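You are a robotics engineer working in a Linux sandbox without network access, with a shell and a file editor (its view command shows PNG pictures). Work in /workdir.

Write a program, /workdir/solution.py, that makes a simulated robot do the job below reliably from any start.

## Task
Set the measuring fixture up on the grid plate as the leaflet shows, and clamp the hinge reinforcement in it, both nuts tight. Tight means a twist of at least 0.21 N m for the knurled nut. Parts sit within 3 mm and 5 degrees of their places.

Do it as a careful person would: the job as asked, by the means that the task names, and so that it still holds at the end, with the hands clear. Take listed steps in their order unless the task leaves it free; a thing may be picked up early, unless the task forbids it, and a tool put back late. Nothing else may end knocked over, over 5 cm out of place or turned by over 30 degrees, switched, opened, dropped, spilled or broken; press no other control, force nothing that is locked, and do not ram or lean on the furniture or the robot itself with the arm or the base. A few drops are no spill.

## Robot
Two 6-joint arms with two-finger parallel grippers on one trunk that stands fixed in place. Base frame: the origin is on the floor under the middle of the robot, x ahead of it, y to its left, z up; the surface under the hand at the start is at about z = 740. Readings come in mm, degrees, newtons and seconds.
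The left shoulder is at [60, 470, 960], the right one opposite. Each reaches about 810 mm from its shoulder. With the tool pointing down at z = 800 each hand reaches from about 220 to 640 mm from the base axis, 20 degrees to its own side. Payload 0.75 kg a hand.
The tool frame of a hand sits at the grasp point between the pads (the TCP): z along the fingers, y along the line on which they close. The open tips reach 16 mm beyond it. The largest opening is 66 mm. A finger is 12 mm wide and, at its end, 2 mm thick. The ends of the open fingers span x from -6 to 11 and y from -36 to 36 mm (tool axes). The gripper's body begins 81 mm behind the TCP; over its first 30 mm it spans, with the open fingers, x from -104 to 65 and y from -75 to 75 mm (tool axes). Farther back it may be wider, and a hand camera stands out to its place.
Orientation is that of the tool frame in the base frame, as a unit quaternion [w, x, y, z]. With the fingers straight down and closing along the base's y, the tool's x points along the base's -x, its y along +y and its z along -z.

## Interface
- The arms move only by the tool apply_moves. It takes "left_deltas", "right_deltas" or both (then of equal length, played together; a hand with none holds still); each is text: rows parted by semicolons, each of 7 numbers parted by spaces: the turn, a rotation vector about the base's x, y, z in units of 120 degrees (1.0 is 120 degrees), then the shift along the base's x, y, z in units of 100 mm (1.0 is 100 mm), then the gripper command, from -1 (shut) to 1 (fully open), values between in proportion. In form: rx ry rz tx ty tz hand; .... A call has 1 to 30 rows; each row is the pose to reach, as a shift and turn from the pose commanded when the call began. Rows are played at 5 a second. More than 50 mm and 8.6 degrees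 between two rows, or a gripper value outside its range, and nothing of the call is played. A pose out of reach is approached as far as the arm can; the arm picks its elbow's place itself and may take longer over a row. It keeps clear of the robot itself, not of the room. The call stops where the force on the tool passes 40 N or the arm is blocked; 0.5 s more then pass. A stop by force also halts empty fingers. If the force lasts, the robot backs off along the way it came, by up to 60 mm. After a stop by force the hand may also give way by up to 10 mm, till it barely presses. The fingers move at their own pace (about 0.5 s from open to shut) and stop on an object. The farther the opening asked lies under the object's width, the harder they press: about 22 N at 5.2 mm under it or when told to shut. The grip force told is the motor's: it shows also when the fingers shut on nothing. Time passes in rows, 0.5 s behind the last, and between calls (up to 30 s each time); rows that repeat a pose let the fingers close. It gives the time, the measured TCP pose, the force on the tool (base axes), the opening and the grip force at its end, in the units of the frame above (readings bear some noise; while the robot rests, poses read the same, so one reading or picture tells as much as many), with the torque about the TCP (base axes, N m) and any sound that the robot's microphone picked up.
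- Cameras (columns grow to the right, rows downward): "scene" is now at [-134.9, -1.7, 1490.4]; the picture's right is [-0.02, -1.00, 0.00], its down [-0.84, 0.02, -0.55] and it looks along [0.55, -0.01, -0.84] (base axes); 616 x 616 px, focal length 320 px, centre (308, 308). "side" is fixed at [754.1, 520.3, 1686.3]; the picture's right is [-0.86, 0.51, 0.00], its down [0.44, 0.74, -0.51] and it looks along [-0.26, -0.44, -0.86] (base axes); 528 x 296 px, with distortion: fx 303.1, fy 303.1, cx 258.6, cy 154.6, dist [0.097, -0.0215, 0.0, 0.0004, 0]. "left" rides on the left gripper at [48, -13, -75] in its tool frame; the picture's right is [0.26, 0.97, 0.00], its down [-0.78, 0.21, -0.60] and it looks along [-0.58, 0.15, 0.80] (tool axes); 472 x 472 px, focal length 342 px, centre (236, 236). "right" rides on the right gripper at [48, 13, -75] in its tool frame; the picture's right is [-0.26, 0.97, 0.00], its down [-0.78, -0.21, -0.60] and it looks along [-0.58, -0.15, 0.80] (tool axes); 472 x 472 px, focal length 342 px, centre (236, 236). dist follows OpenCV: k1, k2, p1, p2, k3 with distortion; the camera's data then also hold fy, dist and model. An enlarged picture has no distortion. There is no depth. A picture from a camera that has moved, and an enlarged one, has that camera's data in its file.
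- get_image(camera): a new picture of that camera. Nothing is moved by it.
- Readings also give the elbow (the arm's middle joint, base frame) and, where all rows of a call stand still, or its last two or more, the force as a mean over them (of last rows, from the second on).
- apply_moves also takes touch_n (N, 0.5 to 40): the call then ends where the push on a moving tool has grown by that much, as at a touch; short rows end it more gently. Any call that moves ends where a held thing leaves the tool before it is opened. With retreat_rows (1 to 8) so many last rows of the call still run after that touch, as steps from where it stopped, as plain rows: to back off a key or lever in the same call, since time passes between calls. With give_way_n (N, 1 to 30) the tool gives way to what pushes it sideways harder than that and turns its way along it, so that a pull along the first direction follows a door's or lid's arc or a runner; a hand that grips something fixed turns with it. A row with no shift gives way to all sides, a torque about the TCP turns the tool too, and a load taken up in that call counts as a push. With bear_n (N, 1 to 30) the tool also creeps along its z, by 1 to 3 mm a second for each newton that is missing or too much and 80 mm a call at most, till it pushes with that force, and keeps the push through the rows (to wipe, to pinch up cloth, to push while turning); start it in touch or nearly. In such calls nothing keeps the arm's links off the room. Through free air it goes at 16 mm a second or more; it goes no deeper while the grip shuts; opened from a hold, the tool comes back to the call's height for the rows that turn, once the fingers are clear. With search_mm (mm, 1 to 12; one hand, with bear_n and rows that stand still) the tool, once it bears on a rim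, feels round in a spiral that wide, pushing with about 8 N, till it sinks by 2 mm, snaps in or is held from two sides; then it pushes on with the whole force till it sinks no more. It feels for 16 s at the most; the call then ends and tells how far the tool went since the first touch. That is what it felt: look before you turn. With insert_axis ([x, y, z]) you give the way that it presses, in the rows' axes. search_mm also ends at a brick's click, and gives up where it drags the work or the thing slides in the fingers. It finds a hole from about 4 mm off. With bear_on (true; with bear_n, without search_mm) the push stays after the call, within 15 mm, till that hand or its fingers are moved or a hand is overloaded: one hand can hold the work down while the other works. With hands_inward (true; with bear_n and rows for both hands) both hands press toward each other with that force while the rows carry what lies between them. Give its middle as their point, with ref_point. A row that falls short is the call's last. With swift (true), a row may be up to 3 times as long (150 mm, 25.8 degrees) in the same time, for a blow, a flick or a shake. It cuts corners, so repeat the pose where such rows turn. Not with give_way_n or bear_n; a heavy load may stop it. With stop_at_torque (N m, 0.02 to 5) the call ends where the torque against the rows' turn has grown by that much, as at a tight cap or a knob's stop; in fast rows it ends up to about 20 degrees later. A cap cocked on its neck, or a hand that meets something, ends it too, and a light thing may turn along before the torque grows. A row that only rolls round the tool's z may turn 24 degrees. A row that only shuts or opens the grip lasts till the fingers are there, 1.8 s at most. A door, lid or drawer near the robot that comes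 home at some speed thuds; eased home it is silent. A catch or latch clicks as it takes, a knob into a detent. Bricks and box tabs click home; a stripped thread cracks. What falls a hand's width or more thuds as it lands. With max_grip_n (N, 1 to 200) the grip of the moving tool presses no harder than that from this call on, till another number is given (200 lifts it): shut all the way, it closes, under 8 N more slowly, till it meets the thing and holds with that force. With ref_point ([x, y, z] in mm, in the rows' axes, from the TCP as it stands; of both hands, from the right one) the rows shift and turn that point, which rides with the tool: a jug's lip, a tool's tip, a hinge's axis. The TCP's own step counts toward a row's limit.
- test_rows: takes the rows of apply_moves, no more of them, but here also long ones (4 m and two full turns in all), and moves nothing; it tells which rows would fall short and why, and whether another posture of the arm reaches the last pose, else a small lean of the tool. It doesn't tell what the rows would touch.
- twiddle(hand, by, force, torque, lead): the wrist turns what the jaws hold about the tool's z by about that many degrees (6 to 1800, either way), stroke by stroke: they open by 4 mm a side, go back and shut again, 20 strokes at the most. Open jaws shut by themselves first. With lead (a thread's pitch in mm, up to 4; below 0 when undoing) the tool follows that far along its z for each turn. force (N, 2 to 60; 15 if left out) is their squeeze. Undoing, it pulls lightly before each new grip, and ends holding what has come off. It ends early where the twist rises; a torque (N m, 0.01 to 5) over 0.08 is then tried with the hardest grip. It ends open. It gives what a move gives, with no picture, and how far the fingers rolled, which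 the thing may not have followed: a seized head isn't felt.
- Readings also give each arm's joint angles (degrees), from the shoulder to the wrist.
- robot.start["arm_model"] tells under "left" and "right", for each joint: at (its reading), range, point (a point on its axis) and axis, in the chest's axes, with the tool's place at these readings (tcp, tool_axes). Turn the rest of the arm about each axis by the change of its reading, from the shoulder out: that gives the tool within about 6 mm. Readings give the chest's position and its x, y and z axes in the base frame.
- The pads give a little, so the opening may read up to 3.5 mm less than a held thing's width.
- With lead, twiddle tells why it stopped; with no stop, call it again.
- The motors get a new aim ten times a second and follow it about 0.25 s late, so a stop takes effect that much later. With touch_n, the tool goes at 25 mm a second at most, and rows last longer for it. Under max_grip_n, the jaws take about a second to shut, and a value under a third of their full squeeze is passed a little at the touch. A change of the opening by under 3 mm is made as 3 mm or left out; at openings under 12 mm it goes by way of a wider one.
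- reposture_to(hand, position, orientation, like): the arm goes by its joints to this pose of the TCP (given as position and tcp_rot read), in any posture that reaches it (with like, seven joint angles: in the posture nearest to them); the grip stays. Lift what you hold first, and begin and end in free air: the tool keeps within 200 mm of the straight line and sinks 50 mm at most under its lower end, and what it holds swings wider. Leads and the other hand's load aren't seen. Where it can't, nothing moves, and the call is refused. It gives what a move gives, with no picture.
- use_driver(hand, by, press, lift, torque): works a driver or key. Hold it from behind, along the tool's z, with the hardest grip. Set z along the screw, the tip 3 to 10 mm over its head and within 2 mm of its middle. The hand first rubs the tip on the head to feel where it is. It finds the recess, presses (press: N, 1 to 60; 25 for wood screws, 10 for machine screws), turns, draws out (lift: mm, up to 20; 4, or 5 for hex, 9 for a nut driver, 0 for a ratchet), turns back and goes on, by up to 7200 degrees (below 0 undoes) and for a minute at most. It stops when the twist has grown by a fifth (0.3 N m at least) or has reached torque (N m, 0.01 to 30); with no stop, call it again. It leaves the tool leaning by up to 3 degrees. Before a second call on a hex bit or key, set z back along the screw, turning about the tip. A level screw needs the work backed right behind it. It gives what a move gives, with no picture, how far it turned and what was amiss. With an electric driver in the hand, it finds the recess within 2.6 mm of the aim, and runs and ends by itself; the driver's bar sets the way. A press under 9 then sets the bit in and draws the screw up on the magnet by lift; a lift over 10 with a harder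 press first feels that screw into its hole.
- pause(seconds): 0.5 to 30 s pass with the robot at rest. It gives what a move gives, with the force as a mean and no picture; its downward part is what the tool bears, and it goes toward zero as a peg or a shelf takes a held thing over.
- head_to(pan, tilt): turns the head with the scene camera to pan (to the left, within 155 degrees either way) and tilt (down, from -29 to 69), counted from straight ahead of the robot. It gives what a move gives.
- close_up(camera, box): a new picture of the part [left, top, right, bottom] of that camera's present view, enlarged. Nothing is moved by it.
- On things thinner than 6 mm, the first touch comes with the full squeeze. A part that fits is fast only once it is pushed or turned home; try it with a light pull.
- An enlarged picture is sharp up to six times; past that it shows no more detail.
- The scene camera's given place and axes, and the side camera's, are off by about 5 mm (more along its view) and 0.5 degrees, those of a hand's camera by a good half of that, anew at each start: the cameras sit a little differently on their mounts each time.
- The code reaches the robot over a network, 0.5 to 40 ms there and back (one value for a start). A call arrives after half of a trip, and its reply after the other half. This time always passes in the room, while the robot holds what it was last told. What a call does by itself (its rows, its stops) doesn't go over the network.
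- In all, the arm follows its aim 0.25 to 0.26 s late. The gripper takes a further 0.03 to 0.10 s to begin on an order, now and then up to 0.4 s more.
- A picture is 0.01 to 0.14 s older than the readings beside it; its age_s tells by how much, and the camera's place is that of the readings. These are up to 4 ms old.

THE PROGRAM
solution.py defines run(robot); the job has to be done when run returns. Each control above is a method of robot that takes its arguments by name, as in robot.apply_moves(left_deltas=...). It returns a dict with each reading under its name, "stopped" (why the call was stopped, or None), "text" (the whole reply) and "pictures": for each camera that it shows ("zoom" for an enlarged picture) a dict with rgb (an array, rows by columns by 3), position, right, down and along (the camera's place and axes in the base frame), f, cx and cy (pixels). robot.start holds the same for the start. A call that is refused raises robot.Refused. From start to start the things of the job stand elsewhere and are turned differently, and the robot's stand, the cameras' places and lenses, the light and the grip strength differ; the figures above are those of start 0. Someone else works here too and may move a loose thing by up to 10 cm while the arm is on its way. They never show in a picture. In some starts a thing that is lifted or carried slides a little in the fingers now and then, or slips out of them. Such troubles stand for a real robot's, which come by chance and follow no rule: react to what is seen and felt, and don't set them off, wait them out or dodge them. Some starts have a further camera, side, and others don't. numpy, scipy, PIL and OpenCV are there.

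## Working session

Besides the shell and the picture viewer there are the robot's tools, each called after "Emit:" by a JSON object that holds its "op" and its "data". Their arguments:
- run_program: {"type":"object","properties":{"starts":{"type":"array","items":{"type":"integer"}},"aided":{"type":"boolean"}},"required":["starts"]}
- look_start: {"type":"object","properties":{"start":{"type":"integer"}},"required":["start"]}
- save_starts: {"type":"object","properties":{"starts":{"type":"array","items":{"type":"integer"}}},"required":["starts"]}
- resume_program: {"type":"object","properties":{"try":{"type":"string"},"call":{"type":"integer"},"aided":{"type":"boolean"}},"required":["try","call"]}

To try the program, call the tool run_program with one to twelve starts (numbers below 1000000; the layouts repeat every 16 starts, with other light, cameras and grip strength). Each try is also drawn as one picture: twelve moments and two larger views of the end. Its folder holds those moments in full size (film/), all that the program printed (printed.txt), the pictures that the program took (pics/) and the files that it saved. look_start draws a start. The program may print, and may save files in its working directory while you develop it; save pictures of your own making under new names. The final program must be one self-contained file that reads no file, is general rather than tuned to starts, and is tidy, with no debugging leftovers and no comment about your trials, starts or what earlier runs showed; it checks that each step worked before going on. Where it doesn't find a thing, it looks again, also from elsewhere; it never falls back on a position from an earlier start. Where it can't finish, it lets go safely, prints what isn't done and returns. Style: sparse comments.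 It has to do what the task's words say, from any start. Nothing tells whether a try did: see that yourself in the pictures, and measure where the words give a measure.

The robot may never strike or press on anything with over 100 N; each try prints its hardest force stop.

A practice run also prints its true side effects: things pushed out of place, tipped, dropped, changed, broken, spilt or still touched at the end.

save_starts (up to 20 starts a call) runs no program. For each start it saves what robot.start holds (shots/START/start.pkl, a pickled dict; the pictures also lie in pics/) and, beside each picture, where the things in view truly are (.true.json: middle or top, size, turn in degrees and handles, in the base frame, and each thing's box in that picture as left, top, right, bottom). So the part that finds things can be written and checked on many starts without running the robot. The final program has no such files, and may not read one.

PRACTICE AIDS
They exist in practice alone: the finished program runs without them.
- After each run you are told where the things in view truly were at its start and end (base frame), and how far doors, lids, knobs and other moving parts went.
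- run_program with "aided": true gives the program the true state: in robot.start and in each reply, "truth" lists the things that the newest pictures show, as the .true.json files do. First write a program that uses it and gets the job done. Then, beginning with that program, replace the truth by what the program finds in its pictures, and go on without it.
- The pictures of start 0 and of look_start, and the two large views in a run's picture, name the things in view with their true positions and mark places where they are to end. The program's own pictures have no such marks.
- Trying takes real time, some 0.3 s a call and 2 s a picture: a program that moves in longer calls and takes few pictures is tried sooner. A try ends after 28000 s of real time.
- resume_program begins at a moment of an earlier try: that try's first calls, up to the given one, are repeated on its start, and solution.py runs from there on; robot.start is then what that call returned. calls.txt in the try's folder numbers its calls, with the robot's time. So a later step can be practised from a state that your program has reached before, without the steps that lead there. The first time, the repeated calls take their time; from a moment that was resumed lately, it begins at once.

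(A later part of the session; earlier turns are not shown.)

```bash
cd /workdir && cat src/i_work.py
```

```text
# ---------------------------------------------------------------- taking and placing

PINCH = np.array([2.5, 0, 8])
LIFTING_TORQUE = 8.6
PROBES = np.vstack([[0, 0, 0], circle(1.2, count=6)[[3, 0, 2, 4, 1, 5]], circle(2.3, count=8)[[4, 0, 2, 6, 3, 5, 1, 7]]])


class Worker:
    """One hand's work with one part."""

    def __init__(self, cell, hand, part):
        self.cell, self.rig, self.arm, self.hand = cell, cell.rig, cell.arms[hand], hand
        self.part, self.shape = part, part.shape
        self.load, self.width, self.free_level = None, 0.0, 0.0

    def surroundings(self):
        near = [thing for thing in self.cell.others(self.part) if thing.distance(self.arm.tool.p) < 210]
        return near + jaws(self.arm.tool, self.arm.gap)

    def look_at_part(self, reach, anew=False):
        """The part's pose as seen within reach of where it was; anew, in whatever way it may rest."""
        part, shape, known = self.part, self.shape, self.surroundings()
        view = self.cell.close_up(self.hand, part.pose(shape.corners), reach + 2)
        if share_shown(part, view, known) < 0.3:
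            trace("hidden", share_shown(part, view, known), view=view, things=[part])  # dev
            return part.pose
        seen, others = find_near(part, view, known, reach), []
        if anew and part.depth and seen.score < 0.6:
            others = [find_near(Thing(shape, pose), view, known, 3) for pose in cocked(shape, part.pose)]
        elif anew and not part.depth and (seen.score < 0.6 or part.pose.lean > 45):
            other = explain(shape, view.project(part.pose(key_point(shape))), view, known + [Thing(PLATE, self.cell.plate)])
            others = [judge(shape, other.pose, view, known, CLOSELY)]
        seen = max([seen] + others, key=lambda thing: thing.score + (thing is seen) * (0.15 if part.depth else 0.04))
        trace("look", seen.middle - part.middle, wrap(seen.pose.yaw - part.pose.yaw), seen.score, view=view, things=[seen])  # dev
        if seen.score < SEEN:
            raise Absent("the %s is not where it was" % shape.name)
        pose = upright_like(seen.pose, shape, part.pose)
        shift, spin = seen.middle - part.middle, turn_of(pose.R @ part.pose.R.T)
        part.depth = max(seen.depth, part.depth * (norm(shift[:2]) < 6))
        if abs(shift[2]) < 3 and norm(spin[:2]) < 4:
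            part.pose = part.pose.turned(rz(spin[2]), part.middle).shifted(shift * [1, 1, 0])
        else:
            part.pose = pose
        return pose

    def way_in(self, stop, tool):
        """The shift from the tool's place at a stop to where the open hand comes from."""
        hover = Planner(self.rig, self.part, self.cell.things).approach(stop, self.hand, tool, self.width)[1]
        return (hover or tool.raised(0.8 * HOVER)).p - tool.p

    def grasp(self, leg):
        arm, planned, self.width = self.arm, self.part.pose, leg.hold.width
        relative, back = planned.inv() * leg.pick, self.way_in(leg.start, leg.pick)
        self.cell.park(but=self.hand)
        self.cell.go(arm, arm.joints(leg.pick.shifted(back)))
        seen = self.look_at_part(20, anew=True)
        distance, angle = apart(self.shape, seen, planned)
        if distance > 8 or angle > 10 or arm.joints(seen * relative, 0.3 * SPARE) is None:
            raise Surprise("the %s lies otherwise than thought" % self.shape.name)
        arm.opening, way, self.free_level = leg.start.opening(self.width), -unit(back), leg.pick.p[2] + 30
        arm.glide((seen * relative).shifted(0.75 * back))
        arm.glide((seen * relative).shifted(-24 * way), 8)
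        seen = self.look_at_part(5)
        miss = arm.settle((seen * relative).shifted(-3 * way), PINCH, way, 1.0)
        if miss > 4 or arm.advance(PINCH, (seen * relative)(PINCH), way)[0] > 2.5:
            raise Trouble("the hand does not get down to the %s" % self.shape.name)
        self.close(seen * planned.inv() * leg.start.pose)

    def close(self, pose):
        """Shuts the jaws on the part, which comes to about this pose, centred between them."""
        arm, held = self.arm, self.arm.tool.inv() * pose
        arm.grip(*np.arange(arm.opening - 6, self.width, -4), 0)
        trace("grasp", held(self.shape.middle), arm.gap, arm.squeeze)  # dev
        if abs(arm.gap + 1.2 - self.width) > 3.5:
            raise Trouble("the %s was missed" % self.shape.name)
        centre = self.shape.middle * [0, 0, 1] if self.shape is not HINGE else [0, 6, 10]
        self.load = Thing(self.shape, held.shifted([0, -held(centre)[1], 0]), 0.0)
        self.free_level, arm.burden = arm.tool.p[2] + self.part.depth + 25, MASSES.get(self.shape, 0.0)

    def draw_in(self):
        """Draws a heavy load along the table, to where the arm is strong enough to lift it."""
        arm, options = self.arm, []
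        obstacles = Obstacles([thing for thing in self.cell.others(self.part) if thing.distance(arm.tool.p) < 330])
        for swing in (0, -25, 25, -50, 50):
            way = -rz(azimuth_from(self.hand, arm.tool.p) + swing)[:, 0]
            for distance in range(0, 80, 4):
                tool = arm.tool.shifted(distance * way)
                q, bodies = arm.joints(tool), hand_bodies(self.hand, tool, arm.gap) + [Thing(self.shape, tool * self.load.pose)]
                if q is None or (distance and obstacles.clearance(bodies, 6, table=False) < 5):
                    break
                options.append((max(gravity_torques(self.hand, q)[1], LIFTING_TORQUE) + distance / 500, distance * way))
        by = min(options, key=lambda option: option[0])[1]
        if by.any():
            burden, arm.burden = arm.burden, 0.0
            arm.glide(arm.tool.shifted(by), 2)
            arm.burden = burden
            trace("drawn", by, gravity_torques(self.hand, arm.q)[1], arm.force)  # dev

    def lift(self):
        """Takes the load up; returns whether it is still held well."""
        grasped = self.load.pose
        if self.shape is HINGE and not self.part.depth:
            self.draw_in()
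        else:
            self.arm.glide(self.arm.tool.raised(self.part.depth + 8), 4)
        self.arm.hoist(self.free_level + 5 - self.arm.tool.p[2])
        self.look_in_hand()
        spans = [bearing_span(self.load.pose(face)) for _, width, face, _, _ in handles(self.shape) if width == self.width]
        trace("span", spans)  # dev
        return max(spans, default=9) > 3 or apart(self.shape, self.load.pose, grasped)[0] < 2.5

    def slid(self, pose, view, hiding):
        """The likeliest poses of the load if it has slid or tipped between the pads."""
        tool, shape, found = self.arm.tool, self.shape, []
        sight, part = unit(pose(shape.middle) - view.pose.p), chip(view, pose(shape.middle), shape.size + 16, 2.2)
        for depth, tip in itertools.product(np.arange(-12, 13, 3), np.arange(-24, 25, 6)):
            start = pose.turned(turn(tool.R[:, 1] * tip), tool(PINCH)).shifted(depth * sight)
            score, moved = slide(shape, start, part, 11, hiding, level=False)
            aside = (moved.p - start.p) @ tool.R[:, 1] + depth * sight @ tool.R[:, 1]
            found.append((score - 0.002 * aside ** 2, moved.shifted(-0.5 * aside * tool.R[:, 1])))
        return [pose for _, pose in sorted(found, key=lambda item: -item[0])[:4]]

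    def look_in_hand(self):
        """Finds how the load sits in the jaws; returns the picture."""
        tool, shape, hiding = self.arm.tool, self.shape, self.surroundings()
        if self.arm.gap < self.width - 6:
            raise Trouble("the %s has left the hand" % shape.name)
        known = tool * self.load.pose
        view = self.cell.close_up(self.hand, known(shape.corners), 13)
        usual = 0.9 * outline(shape, known, view, hiding)[3].sum() + 1

        def fit(pose, prior):
            pose, score, _ = refine(shape, pose, [chip(view, pose(shape.middle), shape.size + 4, 9)], (1.5, 1, 1.5, 1, 5, 1),
                                    hiding, prior, tool.R, prior.local(tool(PINCH)))
            return pose, score * min(1, outline(shape, pose, view, hiding)[3].sum() / usual) ** 0.6

        near = slide(shape, known, chip(view, known(shape.middle), shape.size + 8, 3), 4, hiding, level=False)[1]
        pose, score = fit(near, known)
        for _ in range(3):
            other, better = max((fit(start, start) for start in self.slid(pose, view, hiding)), key=lambda item: item[1])
            if better < score + 0.06:
                break
            trace("wide", score, better, apart(shape, other, pose))  # dev
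            pose, score = other, better
        held, pivot = upright_like(tool.inv() * pose, shape, self.load.pose), self.load.pose.local(PINCH)
        trace("in hand", score, held(pivot) - self.load.pose(pivot), turn_of(held.R @ self.load.pose.R.T),  # dev
              view=view, things=[Thing(shape, pose)])  # dev
        if score < SEEN:
            raise Trouble("the %s is not seen in the hand" % shape.name)
        self.load.pose = held
        return view

    def holding_at(self, pose):
        """The tool's pose that brings the load to a pose."""
        return pose * self.load.pose.inv()

    def offset(self, goal):
        return goal.inv() * self.arm.tool * self.load.pose

    def carry(self, goal, depth):
        self.free_level = 0.0
        self.cell.go(self.arm, self.arm.joints(self.holding_at(goal.raised(depth + 16))), self.load, [self.part])
        self.free_level = self.arm.tool.p[2]
        self.look_in_hand()

    def probes(self, goal):
        """The goal, then places around it."""
        return [goal.shifted(probe) for probe in PROBES @ rz(azimuth_from(self.hand, goal.p)).T]

    def enter(self, goal, depth):
        """Feels the load into its hole, or over its stud or pins."""
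        arm = self.arm
        for probe in self.probes(goal):
            arm.settle(self.holding_at(probe.raised(depth + 3)), self.load.pose.p, -UP)
            left, lead = arm.advance(self.load.pose.p, goal.p + UP * (depth - 4.5), -UP, 3.5)
            trace("enter", probe.p - goal.p, self.offset(goal).p - UP * depth, self.offset(goal).lean, lead)  # dev
            if left < 1.3:
                self.look_in_hand()
                if self.offset(goal).p[2] < depth - 2 and self.offset(goal).lean < 6:
                    return
            arm.glide(self.holding_at(goal.raised(depth + 14)), 6)
            self.look_in_hand()
        raise Trouble("the %s does not go in" % self.shape.name)

    def sink(self, goal):
        """Takes the entered load down to the goal."""
        arm = self.arm
        arm.shift(-UP * max(self.offset(goal).p[2] - 4, 0))
        left, lead = arm.advance(self.load.pose.p, goal.p, -UP, 7)
        trace("home", self.offset(goal).p, self.offset(goal).lean, lead, arm.force)  # dev
        if left > 3:
            raise Trouble("the %s sticks" % self.shape.name)

    def centre(self, goal, columns):
        """Takes the load's peg off the wall of its hole, from which a light part jumps when it is let go."""
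        for attempt in range(4):
            view, axis = self.look_in_hand(), goal.p
            hiding = jaws(self.arm.tool, self.arm.gap) + [Thing(self.shape, self.arm.tool * self.load.pose)]
            for column in columns:
                seen = judge(column.shape, column.pose, view, hiding, (1, 1, 0.3, 0.2, 0.2, 0.2))
                axis = axis + (seen.middle - column.middle) * (seen.score > SEEN)
            for trims in range(4):
                miss = axis - self.arm.tool(self.load.pose.p)
                trace("centre", attempt, miss, axis - goal.p)  # dev
                if norm(miss[:2]) < (0.3 if trims else 0.5):
                    break
                self.arm.trim(miss)
            if not trims:
                break

    def set_down(self, goal):
        """Takes the load straight down until it bears."""
        self.arm.glide(self.holding_at(goal.raised(4)), 6)
        _, lead = self.arm.advance(self.load.pose.p, goal.p - 2.5 * UP, -UP, 1.5)
        trace("down", self.offset(goal).p, self.offset(goal).lean, lead)  # dev
        self.arm.shift(UP * lead)

    def release(self, stop):
        """Lets go and withdraws."""
        self.part.pose, self.part.depth, self.part.vouched = stop.seat, stop.depth + stop.drop, False
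        self.load, self.arm.burden = None, 0.0
        self.arm.grip(self.width + JAW_PLAY)
        self.arm.glide(self.arm.tool.shifted(self.way_in(stop, self.arm.tool)), 10)
        self.free_level = 0.0

    def check(self):
        """Whether the part rests as it was meant to."""
        meant = self.part.pose
        if agree(self.shape, self.look_at_part(5, anew=True), meant):
            self.part.pose = meant
        return self.part.pose is meant

    def adapted(self, leg):
        """The leg, with a new posture of the hand if the load has moved in the jaws."""
        shift, angle = apart(self.shape, self.load.pose, leg.place.inv() * leg.stop.pose)
        if shift > 6 or angle > 9:
            trace("adapted", shift, angle)  # dev
            leg = self.best_leg([leg.stop], leg.stop.toll + BLOCKED)
        return leg

    def best_leg(self, stops, limit=np.inf):
        """The best way to bring the load, as it is held, to one of the stops."""
        planner = Planner(self.rig, self.part, self.cell.things, [Hold(self.load.pose.inv(), self.width, 0)])
        leg = planner.best_at(stops, limit, self.hand)[1]
        if leg is None:
            raise Trouble("the %s cannot be set down as it is held" % self.shape.name)
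        return leg

    def bring(self, leg):
        """Carries the load to over the leg's end; returns its pose at that end."""
        for _ in range(3):
            leg = self.adapted(leg)
            goal = upright_like(leg.stop.pose, self.shape, leg.place * self.load.pose)
            self.carry(goal, leg.stop.depth)
            if self.adapted(leg) is leg:
                return goal
        raise Trouble("the %s keeps turning in the hand" % self.shape.name)

    def place(self, leg):
        stop, goal = leg.stop, self.bring(leg)
        if not stop.depth:
            self.set_down(goal)
        else:
            self.enter(goal, stop.depth)
            self.sink(goal.raised(0 if stop.drop else 1.5))
            if self.shape in (PAD, PIN):
                self.centre(goal, [thing for thing in stop.seats if thing.shape in (GOLD, BLUE)])
        self.release(stop)
        return self.check()

    def straighten(self, stop):
        """Turns the load about its stud into its place."""
        aim = stop.seat
        for _ in range(4):
            self.arm.glide(self.holding_at(aim), 2)
            aim = aim * Pose(R=rz(-self.offset(stop.seat).yaw))
            trace("straighten", self.offset(stop.seat).yaw, self.arm.force)  # dev
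            if abs(self.offset(stop.seat).yaw) < 1:
                break
        self.release(stop)
        return self.check()

    def shove(self, leg):
        """Pushes another part along the table with the load."""
        arm, stop = self.arm, leg.stop
        start = upright_like(stop.pose, self.shape, leg.place * self.load.pose)
        self.carry(start, 5)
        arm.settle(self.holding_at(start), self.load.pose.p, -UP, 1.0)
        arm.glide(self.holding_at(start.shifted(stop.shove)), 3)
        stop.shoved.pose = stop.shoved.pose.shifted(stop.shove - 7 * unit(stop.shove))
        arm.glide(arm.tool.shifted(-5 * unit(stop.shove)), 3)
        arm.glide(arm.tool.raised(25))
        self.put_down()

    def nudge(self, leg):
        """Pushes the part along the table with the shut fingertips."""
        arm, planned, shove = self.arm, self.part.pose, leg.stop.shove
        self.cell.park(but=self.hand)
        self.cell.go(arm, arm.joints(leg.pick.raised(45)))
        seen = self.look_at_part(20, anew=True)
        if max(apart(self.shape, seen, planned)) > 5:
            raise Surprise("the %s lies otherwise than thought" % self.shape.name)
        start = leg.pick.shifted((seen(self.shape.middle) - planned(self.shape.middle)) * [1, 1, 0])
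        arm.grip(0)
        self.free_level = leg.pick.p[2] + 45
        arm.glide(start.raised(20))
        arm.settle(start.raised(8), TIP, -UP, 1.0)
        arm.advance(TIP, start(TIP), -UP)
        self.cell.forget(self.part)
        arm.glide(start.shifted(shove), 3)
        trace("nudged", arm.tool.p - start.p - shove)  # dev
        self.rise()
        arm.grip(OPEN / 2)

    def put_down(self):
        """Sets the load down at a free place."""
        self.look_in_hand()
        others = self.cell.others(self.part)
        Worker.place(self, self.best_leg(table_stops(self.shape, others, 8) + hole_stops(self.shape, others, self.cell.plate)))

    def move(self, leg):
        """Does a leg of the part's way; returns whether the part rests at its end."""
        if leg.hold is None:
            return self.nudge(leg)
        self.grasp(leg)
        if self.shape is FINGER and self.part.depth and norm(self.part.pose.p - leg.stop.seat.p) < 8:
            return self.straighten(leg.stop)
        if not self.lift():
            Worker.place(self, Leg(leg.hand, leg.hold, None, leg.pick, None, leg.start))
            raise Surprise("the %s slid in the hand" % self.shape.name)
        return self.shove(leg) if leg.stop.shoved else self.place(leg)

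    def rise(self):
        if self.arm.tool.p[2] < self.free_level - 2:
            self.arm.glide(self.arm.tool.raised(self.free_level - self.arm.tool.p[2]), 5)

    def back_out(self):
        """After trouble, leaves the hand empty and free."""
        arm = self.arm
        for _ in range(4):
            if not self.load or arm.gap < self.width - 6:
                break
            try:
                self.rise()
                self.put_down()
            except Trouble as trouble:
                trace("TROUBLE again", str(trouble))  # dev
                arm.setbacks.append(arm.tool)
        if self.load and arm.gap > self.width - 6:
            self.lower()
        if self.load:
            self.cell.forget(self.part)
            self.load, arm.burden = None, 0.0
        arm.grip(max(arm.opening, arm.gap + JAW_PLAY, self.width + JAW_PLAY))
        with contextlib.suppress(Trouble):
            self.rise()

    def lower(self):
        """Takes the load straight down onto whatever is below."""
        with contextlib.suppress(Trouble):
            self.arm.glide(self.arm.tool.raised(-6), 2)
            for _ in range(6):
                if self.arm.advance(PINCH, UP * TABLE, -UP, 7)[1] > 7:
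                    break


# ---------------------------------------------------------------- running a nut down its stud

PITCH, KNURL, STRIDE, TIGHT = 1.25, 28.0, 4.0, 0.21


def wrench_hold(tilt):
    """The tool's pose in the nut's frame for turning it, the fingertips clear of what it clamps."""
    R = tool_axes(0, tilt)
    tool = Pose(-R @ [2.5, 0, 10], R)
    return tool.raised(5.5 - tool(EXTREMES[:4])[:, 2].min())


class NutRunner(Worker):
    """Turns a nut by strokes of the leaning hand about the stud."""

    def swing(self, seat, hand, hold, heights):
        """The longest run of the nut's turns, falling, through which a hand can follow it in this hold."""
        arm = self.cell.arms[hand]
        obstacles = Obstacles([thing for thing in self.cell.others(self.part) if thing.distance(seat.p) < 330])
        centre = azimuth_from(hand, seat.p) - heading(hold.R[:, 2] if abs(hold.R[2, 2]) < 0.99 else -hold.R[:, 0])

        def free(angle):
            tools = [Pose(seat.p + UP * height, rz(angle)) * hold for height in heights]
            q = arm.joints(tools[0], SPARE)
            if q is None or q[2] < 49 or q[4] < 14 or abs(q[[3, 5]]).max() > 150:
                return False
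            bodies = [hand_bodies(hand, tool, KNURL + JAW_PLAY) for tool in tools]
            return all(obstacles.clearance(body[2:], 6) > 5 and obstacles.clearance(body[:2], 4) > 3 for body in bodies)

        angles = centre + np.arange(60, -61, -STRIDE)
        return max((list(run) for ok, run in itertools.groupby(angles, free) if ok), key=len, default=[])

    def arc(self, seat, hold, angles, height):
        poses = [Pose(seat.p + UP * (height + PITCH * (angle - angles[0]) / 360), rz(angle)) * hold for angle in angles]
        path = [q for q in map(self.arm.joints, poses) if q is not None]
        if len(path) < 3:
            raise Trouble("the %s hand cannot turn the nut" % self.hand)
        return path

    def place(self, leg):
        """Starts the nut on its thread."""
        seat, height = leg.stop.pose, leg.stop.depth
        now = (self.adapted(leg).place * self.load.pose).yaw
        angles = self.swing(seat, self.hand, self.load.pose.inv(), [height - 2])
        angles = angles if len(angles) > 3 else now + np.arange(10, -11, -STRIDE)
        trace("swing", len(angles))  # dev
        goal = Pose(seat.p, rz(angles[0]))
        self.carry(goal, height)
        return self.start(goal, height, angles)

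    def start(self, goal, height, angles):
        """Presses the nut on and turns it, until a light pull leaves it there."""
        arm = self.arm
        for probe in self.probes(goal):
            arm.settle(self.holding_at(probe.raised(height + 3)), self.load.pose.p, -UP)
            arm.advance(self.load.pose.p, goal.p + UP * (height - 4), -UP)
            arm.follow(self.arc(probe, self.load.pose.inv(), angles, height - 3))
            arm.glide(arm.tool.raised(4), 2)
            self.look_in_hand()
            trace("pulled", self.offset(goal).p - UP * height, arm.force)  # dev
            if self.offset(goal).p[2] < height - 0.5:
                arm.glide(arm.tool.raised(-1), 2)
                self.release(Stop(goal.raised(self.offset(goal).p[2])))
                self.part.depth = 4
                return True
            arm.glide(arm.tool.raised(12), 4)
        raise Trouble("the nut does not take its thread")

    def best_swing(self, seat):
        """The hand, hold and turns for the longest strokes."""
        def merit(way):
            hand, hold, angles = way
            tool = Pose(seat.p, rz(np.mean(angles or [0]))) * hold
            return min(len(angles), 22) + hold.lean / 30 - self.cell.arms[hand].misgivings(tool.p, tool.R)

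        return max(((hand, hold, self.swing(seat, hand, hold, [0, 8]))
                    for hand in SIDE for hold in map(wrench_hold, (25, 30, 35, *range(38, 60, 2)))), key=merit)

    def height(self, seat):
        """How high the nut stands over its seat, by a look."""
        view = self.cell.close_up(self.hand, self.part.pose(NUT.corners), 10)
        hiding = self.surroundings()
        seen = max((judge(NUT, seat.raised(rise), view, hiding, (0.6, 0.6, 3, 0.1, 0.1, 0.1)) for rise in range(11)),
                   key=lambda thing: thing.score)
        trace("nut", seen.pose.p - seat.p, seen.score, view=view, things=[seen])  # dev
        if seen.score < SEEN:
            raise Absent("the nut is not seen on its stud")
        self.part.pose = seat.raised(max(seen.pose.p[2] - seat.p[2], 0))
        return self.part.pose.p[2] - seat.p[2]

    def stroke(self, seat, hold, angles, height, **options):
        """Grips, turns, lets go and swings back; returns how far the hand turned and whether the twist stopped it."""
        arm, path = self.arm, self.arc(seat, hold, angles, height)
        arm.grip(0)
        if abs(arm.gap + 1.2 - KNURL) > 3.5:
            raise Trouble("the nut was missed")
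        before = arm.tool
        stopped = arm.follow(path[1:], **options)
        turned = -turn_of(arm.tool.R @ before.R.T)[2]
        trace("stroke", (arm.tool * hold.inv()).p - seat.p - UP * height, turned, arm.moment[2], arm.force, arm.gap, arm.squeeze)  # dev
        arm.grip(KNURL + JAW_PLAY)
        if arm.follow([q for q, angle in zip(path, angles) if angles[0] - angle < max(turned - 2, 1)][::-1]):
            raise Trouble("the %s hand was stopped" % self.hand)
        return turned, "torque" in (stopped or "")

    def spin(self, seat, hold, angles, height, drop):
        """Strokes for the nut to sink by drop, or until it keeps resisting."""
        sunk, stalls = 0.0, 0
        while sunk < drop and stalls < 3:
            turned, stalled = self.stroke(seat, hold, angles, max(height - sunk, 0), stop_at_torque=0.3)
            sunk, stalls = sunk + PITCH * max(turned, 10) / 360, (stalls + 1) * stalled

    def tighten(self, seat, hold, angles):
        """Turns with the whole grip until the nut meets the wanted twist twice running."""
        for _ in range(5):
            for _ in range(3):
                self.stroke(seat, hold, angles, 0)
            if all(self.stroke(seat, hold, angles, 0, stop_at_torque=TIGHT)[1] for _ in range(2)):
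                return True
        return False

    def take_position(self, seat):
        """Brings the open jaws around the nut; returns the hold and the turns of a stroke."""
        self.hand, hold, angles = self.best_swing(seat)
        trace("strokes", self.hand, 180 - hold.lean, len(angles))  # dev
        if len(angles) < 4:
            raise Trouble("no hand has room to turn the nut")
        arm = self.arm = self.cell.arms[self.hand]
        first = Pose(self.part.pose.p, rz(angles[0])) * hold
        self.cell.park(but=self.hand)
        self.cell.go(arm, arm.joints(first.raised(30)))
        arm.opening, self.free_level = KNURL + JAW_PLAY, first.p[2] + 30
        arm.glide(first.raised(20), 8)
        arm.glide(first, 4)
        stretched = min(q[2] for q in self.arc(seat, hold, angles, 0)) < 53
        return hold, np.linspace(angles[0], angles[-1], len(angles) if stretched else len(angles) // 2 + 1)

    def run_down(self, seat):
        """Turns the nut down to its seat and tight; returns whether the twist was felt."""
        hold, angles = self.take_position(seat)
        heights = [self.height(seat)]
        while heights[-1] > 1.5:
            self.spin(seat, hold, angles, heights[-1], min(2.5, heights[-1] - 0.5))
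            heights.append(self.height(seat))
            if len(heights) > 3 and heights[-4] - heights[-1] < 1:
                self.part.placed = heights[-1] < 8.5
                raise Trouble("the nut does not go down")
        self.spin(seat, hold, angles, heights[-1], heights[-1] + 0.5)
        felt = self.tighten(seat, hold, angles[angles > angles[0] - 50])
        if self.height(seat) > 1.5:
            raise Trouble("the nut is not down")
        self.rise()
        return felt
```

```bash
cd /workdir && cat src/j_job.py dev/rec.py dev/x15.py; grep -n "CHECK\|checkpoint" runs/041_start38/printed.txt | head -20
```

```text
# ---------------------------------------------------------------- the job

@dataclass(eq=False)
class Step:
    """A part's place in the plate's frame, how deep it is set in, and from how high it is let go."""
    shape: Shape
    place: tuple
    depth: float
    drop: float


STEPS = [Step(GOLD, (25, 75, -14), 14, 3), Step(GOLD, (-25, 75, -14), 14, 3),
         Step(BLUE, (25, -75, -14), 14, 3), Step(BLUE, (-25, -75, -14), 14, 3),
         Step(PAD, (25, 75, 20), 10, 3), Step(PAD, (25, -75, 40), 10, 3),
         Step(PIN, (-25, 75, 20), 10, 3), Step(PIN, (-25, -75, 40), 10, 3),
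         Step(BLACK_SPACER, (75, 75, 0), 62, 2.5), Step(WHITE_SPACER, (75, -75, 0), 82, 2.5),
         Step(HINGE, (0, 0, 40), 13, 1.5),
         Step(FINGER, (75, 75, 42), 20, 1.5), Step(FINGER, (75, -75, 62), 20, 1.5),
         Step(NUT, (75, 75, 52), 10, 0), Step(NUT, (75, -75, 72), 10, 0),
         Step(SPHERE, (-75, 125, -14), 14, 3), Step(SPHERE, (-75, -125, -14), 14, 3)]
PATIENCE = 20


class Job:
    def __init__(self, robot):
        self.cell = Cell(robot)
        self.rig, self.worker, self.trouble, self.lost = self.cell.rig, None, None, []
        self.tightened, self.corrections, self.clamps_checked = {}, collections.Counter(), False
        self.reachable, self.strandings = set(), dict.fromkeys(PARTS, 0)

    def seat(self, step):
        return self.cell.plate * Pose(step.place)

    def part_at(self, step):
        """The part that has been set in a step's place, if any."""
        return next((thing for thing in self.cell.things if thing.placed and thing.shape is step.shape
                     and norm((thing.pose.p - self.seat(step).p)[:2]) < 5), None)

    def open_steps(self):
        return [step for step in STEPS if not self.part_at(step) or (step.shape is NUT and step not in self.tightened)]

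    def goal(self, step):
        seat = self.seat(step)
        bearing = (HINGE, FINGER) if step.shape in (FINGER, NUT) else ()
        seats = tuple(thing for thing in self.cell.things
                      if thing.placed and (thing.distance(seat.p) < 3 or thing.shape in bearing))
        return Stop(seat.raised(step.drop), step.depth - step.drop, 0, step.drop, seats)

    def to_come(self, before=None):
        """The parts of the fixture that are yet to be set, up to a step."""
        return [Thing(step.shape, self.seat(step), placed=True)
                for step in itertools.takewhile(lambda step: step is not before, self.open_steps())
                if not self.part_at(step)]

    def stranded(self):
        """A loose part that would be hard to take once the fixture has grown."""
        fixed, loose = split_loose(self.cell.things)
        for part in (part for part in loose if part not in self.reachable):
            self.reachable.add(part)
            last = [step for step in STEPS if step.shape is part.shape][-1]
            now, later = (Planner(self.rig, part, things).best_at(starts_of(part, things), 14)[0]
                          for things in (fixed, fixed + self.to_come(last)))
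            if later > min(now + 3, 14) and last is not self.open_steps()[0]:
                self.reachable.remove(part)
                return part
        return None

    def aside(self, part, room=()):
        """The way to a free place on the table, out of the room that another part needs."""
        others = self.cell.others(part) + self.to_come() + list(room)
        return plan(self.rig, part, self.cell.things, table_stops(part.shape, others, 8))

    def first_move(self, ways):
        """What to do first on the best of these ways: a part and its leg."""
        way, room = min(ways, key=lambda way: way.cost), []
        for _ in range(3):
            if not way.legs:
                break
            if not way.blockers:
                trace("=====", way.part.shape.name, way.cost, [(leg.hand, round(180 - leg.place.lean)) for leg in way.legs], way.legs[0].start.skew)  # dev
                return way.part, way.legs[0]
            room += way.room
            ways = [self.aside(blocker, room) for blocker in way.blockers]
            way = min(ways, key=lambda way: way.cost)
        for stuck in ways:
            way = plan_shove(self.rig, stuck.part, self.cell.things)
            if way.legs:
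                trace("===== shove", stuck.part.shape.name, way.cost, way.part.shape.name, way.legs[0].stop.shove)  # dev
                return way.part, way.legs[0]
        for stuck in ways:
            self.cell.verify(stuck.part)
        raise Stuck("no way was found to take the %s" % way.part.shape.name)

    def choose(self, step, goal):
        part = self.stranded()
        if part:
            self.strandings[part.shape] += 1
            try:
                if self.strandings[part.shape] < 10:
                    return self.first_move([self.aside(part)])
            except Trouble:
                self.reachable.add(part)
        ways, loose = [], [thing for thing in self.cell.things if thing.shape is step.shape and thing.loose]
        for part in sorted(loose, key=lambda thing: -thing.pose.p[1] * np.sign(step.place[1])):
            ways.append(plan(self.rig, part, self.cell.things, [goal]))
            if ways[-1].cost < 7.5:
                break
        if not ways:
            self.lost = []
            raise Stuck("no %s was found" % step.shape.name)
        return self.first_move(ways)

    def accept(self, step, part):
        part.placed, part.vouched = True, False
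        if step.shape is not NUT:
            part.pose, part.depth = self.seat(step), step.depth

    def set_part(self, step):
        """Does the next move toward having the step's part in its place."""
        for part in self.cell.things:
            if part.loose and part.shape is step.shape and agree(step.shape, part.pose, self.seat(step)):
                return self.accept(step, part)
        goal = self.goal(step)
        part, leg = self.choose(step, goal)
        self.reachable.discard(part)
        self.worker = (NutRunner if leg.stop is goal and step.shape is NUT else Worker)(self.cell, leg.hand, part)
        if self.worker.move(leg) and leg.stop is goal:
            self.accept(step, part)

    def finger_is_true(self, step):
        """Looks at the finger under a step's nut; one that has turned is to be set anew, and its nut tightened again."""
        finger = self.part_at(STEPS[STEPS.index(step) - 2])
        seen = self.cell.inspect(finger, [finger.pose * Pose(R=rz(yaw)) for yaw in range(-40, 41, 10) if yaw])
        if seen is None or apart(FINGER, seen.pose, finger.pose)[1] < 3.3 + 0.5 * self.corrections[step]:
            return True
        self.corrections[step] += 1
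        finger.pose, finger.placed = Pose(finger.pose.p, rz(seen.pose.yaw)), False
        self.tightened.pop(step, None)
        return False

    def clamp(self, step):
        if self.finger_is_true(step):
            self.worker = NutRunner(self.cell, "left", self.part_at(step))
            self.tightened[step] = self.worker.run_down(self.seat(step))

    def look_at_seat(self, step):
        """A part that has left the hand may have come down in its place."""
        seat = self.seat(step)
        guesses = [seat.raised(rise) for rise in np.arange(0, min(step.depth, 20) + 1, 5)]
        guesses += cocked(step.shape, seat)
        guesses += [seat * Pose(R=rz(yaw)) for yaw in range(-180, 180, 15) if step.shape is FINGER]
        guesses += [guess * Pose(R=rz(yaw) @ rx(tip)) for guess in guesses for yaw in range(-6, 7, 2) for tip in (-5, 0, 5)
                    if step.shape is HINGE]
        seen = self.cell.inspect(Thing(step.shape, seat), guesses)
        if seen and seen.score > 0.45 and norm((seen.pose.p - seat.p)[:2]) < (15 if step.shape is HINGE else 4):
            seen.pose, seen.depth = upright_like(seen.pose, step.shape, seat), step.depth
            seen.placed, seen.vouched = step.shape is NUT, True
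            self.cell.things.append(seen)

    def take_stock(self):
        """Backs out of the last trouble, and brings the picture of the table up to date."""
        cell, worker, trouble, steps = self.cell, self.worker, self.trouble, self.open_steps()
        self.worker = self.trouble = None
        if isinstance(trouble, Surprise):
            return
        if worker and trouble:
            worker.arm.setbacks.append(worker.arm.tool)
            worker.back_out()
            if isinstance(trouble, Absent):
                (cell.verify if worker.part.placed else cell.disown)(worker.part)
            if worker.shape in cell.missing() and worker.shape is steps[0].shape and not self.part_at(steps[0]):
                self.look_at_seat(steps[0])
        cell.refresh()
        if cell.missing() and cell.missing() != self.lost:
            cell.search()
        self.lost = cell.missing()

    def work(self):
        tries = collections.Counter()
        while tries[len(self.open_steps())] < PATIENCE:
            tries[len(self.open_steps())] += 1
            try:
                self.take_stock()
                checkpoint(self)  # dev
                steps = self.open_steps()
                if steps and steps[0].shape is SPHERE and not self.clamps_checked:
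                    self.clamps_checked = all([self.finger_is_true(step) for step in STEPS if step.shape is NUT])
                elif steps:
                    (self.clamp if self.part_at(steps[0]) else self.set_part)(steps[0])
                else:
                    return
            except Trouble as trouble:
                trace("TROUBLE", str(trouble))  # dev
                self.trouble = trouble
                tries[len(self.open_steps())] += 3 * isinstance(trouble, Stuck)

    def leave(self):
        """Lets go of everything, and takes the hands clear."""
        with contextlib.suppress(Trouble):
            if self.worker:
                self.worker.back_out()
            self.cell.park()

    def report(self):
        steps = self.open_steps()
        for step in steps:
            side = "left " if step.place[1] > 0 else "right " if step.place[1] < 0 else ""
            print("Not done: the %s%s is not %s." % (side, step.shape.name, "tight" if self.part_at(step) else "in its place"))
        if steps and self.trouble:
            print("The last trouble: %s." % self.trouble)
        if not all(self.tightened.values()):
            print("A nut is down and was turned with the whole grip, but its twist was not felt.")
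        if not steps:
            print("The fixture is set up and the hinge reinforcement is clamped.")


def run(robot):
    robot = Recorder(robot)  # dev
    job = Job(robot)
    try:
        job.cell.prepare()
        job.work()
    except Trouble as trouble:
        job.trouble = trouble
    job.leave()
    job.report()
import pickle as _pk, time as _tm, traceback as _tb
np.set_printoptions(precision=2, suppress=True, linewidth=200)
_REC=[]
class _Pk(_pk.Pickler):
    def persistent_id(s,o):
        if isinstance(o,Pose): return ('Pose',o.p.tolist(),o.R.tolist())
def _fmt(x):
    if isinstance(x,(float,np.floating)): return '%.2f'%x
    if isinstance(x,np.ndarray): return '['+' '.join(('%.1f' if abs(v)>=.095 and abs(v)<100 else '%.0f' if abs(v)>=100 else '%.2f')%v for v in x.ravel())+']'
    if isinstance(x,(list,tuple)): return '('+' '.join(_fmt(v) for v in x)+')'
    return str(x)
def trace(*items,view=None,things=()):
    r=_REC[0]; line='%d %.0fs '%(r.n,r.t)+' '.join(_fmt(i) for i in items)
    r.txt.write(line+'\n'); r.txt.flush()
    if view is not None:
        d={k:v for k,v in view.__dict__.items() if k!='rgb'}; d['jpg']=cv2.imencode('.jpg',np.ascontiguousarray(view.rgb),[1,95])[1]
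        r.note('view',line,d,[(t.shape.name,t.pose) for t in things])
class Recorder:
    def __init__(s, robot):
        s._r=robot; s.start=robot.start; s.Refused=robot.Refused; s.f=open('log.pkl','wb'); s.txt=open('trace.txt','w'); s.n=0; s.t=0; s.last=robot.start; s.real=0; s.t0=_tm.time()
        _REC[:]=[s]
    def note(s,*item):
        _Pk(s.f).dump(item); s.f.flush()
    def __getattr__(s,name):
        f=getattr(s._r,name)
        def g(**kw):
            if s.n>3600 or _tm.time()-s.t0>5400: raise SystemError("watchdog")
            t=_tm.time(); r=f(**kw); s.real+=_tm.time()-t; s.n+=1; s.t=r.get('t',s.t)
            if 'left_position' in r: s.last=r
            s.reply=r
            s.note(name,kw,{k:v for k,v in r.items() if k!='pictures'},s.n)
            if r.get('stopped'): trace('STOP',r['stopped'])
            txt=r.get('text','')
            for ln in txt.splitlines():
                if 'sound' in ln.lower() or 'heard' in ln.lower(): trace('SOUND',ln[:150])
            return r
        return g
_SHAPES={s.name:s for s in [*PARTS,*RACKS,PLATE,STUD,LEAFLET]}
class _Ck(_pk.Pickler):
    def persistent_id(s,o):
        if isinstance(o,Shape): return ('shape',o.name)
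        if isinstance(o,Recorder): return ('robot',)
        if isinstance(o,type) and o.__module__==Pose.__module__: return ('class',o.__name__)
        if isinstance(o,np.ndarray) and o.dtype==np.uint8 and o.size>1e4: return ('rgb',)
    def reducer_override(s,o):
        if not isinstance(o,type) and type(o).__module__==Pose.__module__ and hasattr(o,'__dict__') and not callable(o) or isinstance(o,Pose):
            return (object.__new__,(type(o),),o.__dict__)
        return NotImplemented
class _Rk(_pk.Unpickler):
    def persistent_load(s,i): return {'shape':lambda:_SHAPES[i[1]],'robot':lambda:_REC[0],'class':lambda:globals()[i[1]],'rgb':lambda:None}[i[0]]()
def checkpoint(obj):
    n=_REC[0].n; _Ck(open('ck%d.pkl'%n,'wb')).dump(obj); trace('ck',n)
def restore(run,n):
    _REC[0].n=n; return _Rk(open('/workdir/runs/%s/ck%d.pkl'%(run,n),'rb')).load()
_rng=np.random.default_rng(int(_tm.time()*1000)%100000); _place=Worker.place
def place(self,leg):
    stop,arm=leg.stop,self.arm
    if self.shape not in (PAD,PIN) or not stop.drop: return _place(self,leg)
    goal=upright_like(stop.pose,self.shape,leg.place*self.load.pose)
    self.carry(goal,stop.depth); self.enter(goal,stop.depth); V=_rng.choice(list('SEH'))
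    if V!='E': self.sink(goal)
    arm.glide(arm.tool.shifted(rz(_rng.uniform(0,360))[:,0]*_rng.uniform(0.8,2.4)),2)
    off=goal.R@self.offset(goal).p; y=arm.tool.R[:,1]; info=(V,self.shape.name[-3:],round(180-arm.tool.lean),round(goal.p[2]),np.array([off@np.cross(y,UP),off@y,off[2]+3]))
    if V=='S': self.release(stop)
    else:
        self.part.pose, self.part.depth, self.part.vouched = stop.seat, stop.depth + stop.drop, False
        self.load=None; arm.grip(30); arm.glide(arm.tool.shifted(self.way_in(stop,arm.tool)),10); self.free_level=0
    try: ok=self.check()
    except Absent:
        trace('TRIAL',*info,'LOST'); raise
    trace('TRIAL',*info,'ok' if ok else 'HIGH'); return ok
Worker.place=place
def run(robot):
    robot=Recorder(robot); del STEPS[8:]; STEPS[:]=STEPS; job=Job(robot); job.cell.prepare(); Job.stranded=lambda s:None; t0=_tm.time(); dead=set(); stuck=0
    base=Job.open_steps; Job.open_steps=lambda j:[s for s in base(j) if s not in dead]
    while _tm.time()-t0<2500 and robot.n<3400:
        try:
            job.take_stock(); checkpoint(job) if job.open_steps() and not dead else None
            if job.open_steps(): job.set_part(job.open_steps()[0]); continue
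            for _ in range(4):
                live=[s for s in STEPS[4:] if s not in dead]
                if not live: return
                step=live[_rng.integers(len(live))]; part=job.part_at(step); part.placed=False; goal=job.goal(step)
                way=plan(job.rig,part,job.cell.things,[goal])
                if not way.legs or way.legs[0].stop is not goal: part.placed=True; continue
                trace('=====',part.shape.name,way.cost); job.worker=Worker(job.cell,way.legs[0].hand,part); stuck=0
                if job.worker.move(way.legs[0]): job.accept(step,part)
                else: break
        except Trouble as e:
            trace('TROUBLE',str(e)); job.trouble=e; stuck+=2 if isinstance(e,Stuck) else 1
            if stuck>3 and job.open_steps(): dead.add(job.open_steps()[0]); stuck=0; trace('DEAD')
```

```bash
cd /workdir && ls dev | tr '\n' ' '; ls runs/041_start38 | tr '\n' ' ' | cut -c1-600; cat dev/tr.sh; dev/tr.sh 041_start38 150 330 "ck|=====|TROUBLE" | cut -c1-150
```

```text
a10.py a11.py a12.py a9.py an1.py an2.py an3.py an4.py an5.py base0.py build.py cal5.py cal7.py cal8.py cal9.py ck.py col.py dims.py e1.py e2.py e3.py e4.py e5.py e6.py e7.py ed.py f1.py f2.py f3.py fr0.py fr1.py fr2.py fr3.py g1.py h1.py h2.py h3.py k1.py k2.py k3.py kin0.py leaf.py lib.py lint.py m4.py m5.py maps.py meas1.py meas2.py meas3.py mkx.sh n1.py n2.py n3.py n4.py n5.py n6.py nutlog.py p1.py p2.py p3.py p4.py p5.py pall.sh q1.py q2.py r1.py r2.py r3.py rec.py s1.py s2.py s3.py sheet.py st1.py st2.py st3.py st4.py st5.py stats.py steps.py t1.py tr.sh v1.py v2.py v3.py v4.py v5.py v6.py v7.py v8.py v9.py views.py why.py x10.py x11.py x12.py x13.py x14.py x15.py x6.py x7.py x8.py x9.py x_rel.py x_tmp.py calls.txt ck119.pkl ck153.pkl ck185.pkl ck213.pkl ck246.pkl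 ck294.pkl ck314.pkl ck349.pkl ck380.pkl ck406.pkl ck499.pkl ck540.pkl ck558.pkl ck580.pkl ck602.pkl ck62.pkl ck672.pkl ck687.pkl ck709.pkl ck776.pkl ck840.pkl ck91.pkl film film.png log.pkl pics printed.txt solution.py trace.txt 
#!/bin/bash
# tr.sh run from to [grep]
grep -v ' ck ' /workdir/runs/$1/trace.txt | awk -v a=${2:-0} -v b=${3:-99999} '$1>=a && $1<=b' | grep -E "${4:-.}" | sed 's/ [0-9]*s / /; s/; the commanded.*//; s/stopped in row//; s/-\?0\.0[0-9]/0/g; s/\(\.[0-9]\)[0-9]\([] ]\|$\)/\1\2/g' | cut -c1-140
153 ===== blue column 1.9 ((left 35)) 0
185 ===== rest pad 1.5 ((left 15)) 0
213 ===== rest pad 2.5 ((left 40)) 0
246 ===== locating pin 1.8 ((left 20)) 0
294 ===== shove locating pin 5.2 locating pin [-66.0 0 0]
296 TROUBLE the locating pin is not where it was
314 ===== rest pad 4.2 ((left 40)) 0
320 TROUBLE the rest pad is not where it was
```

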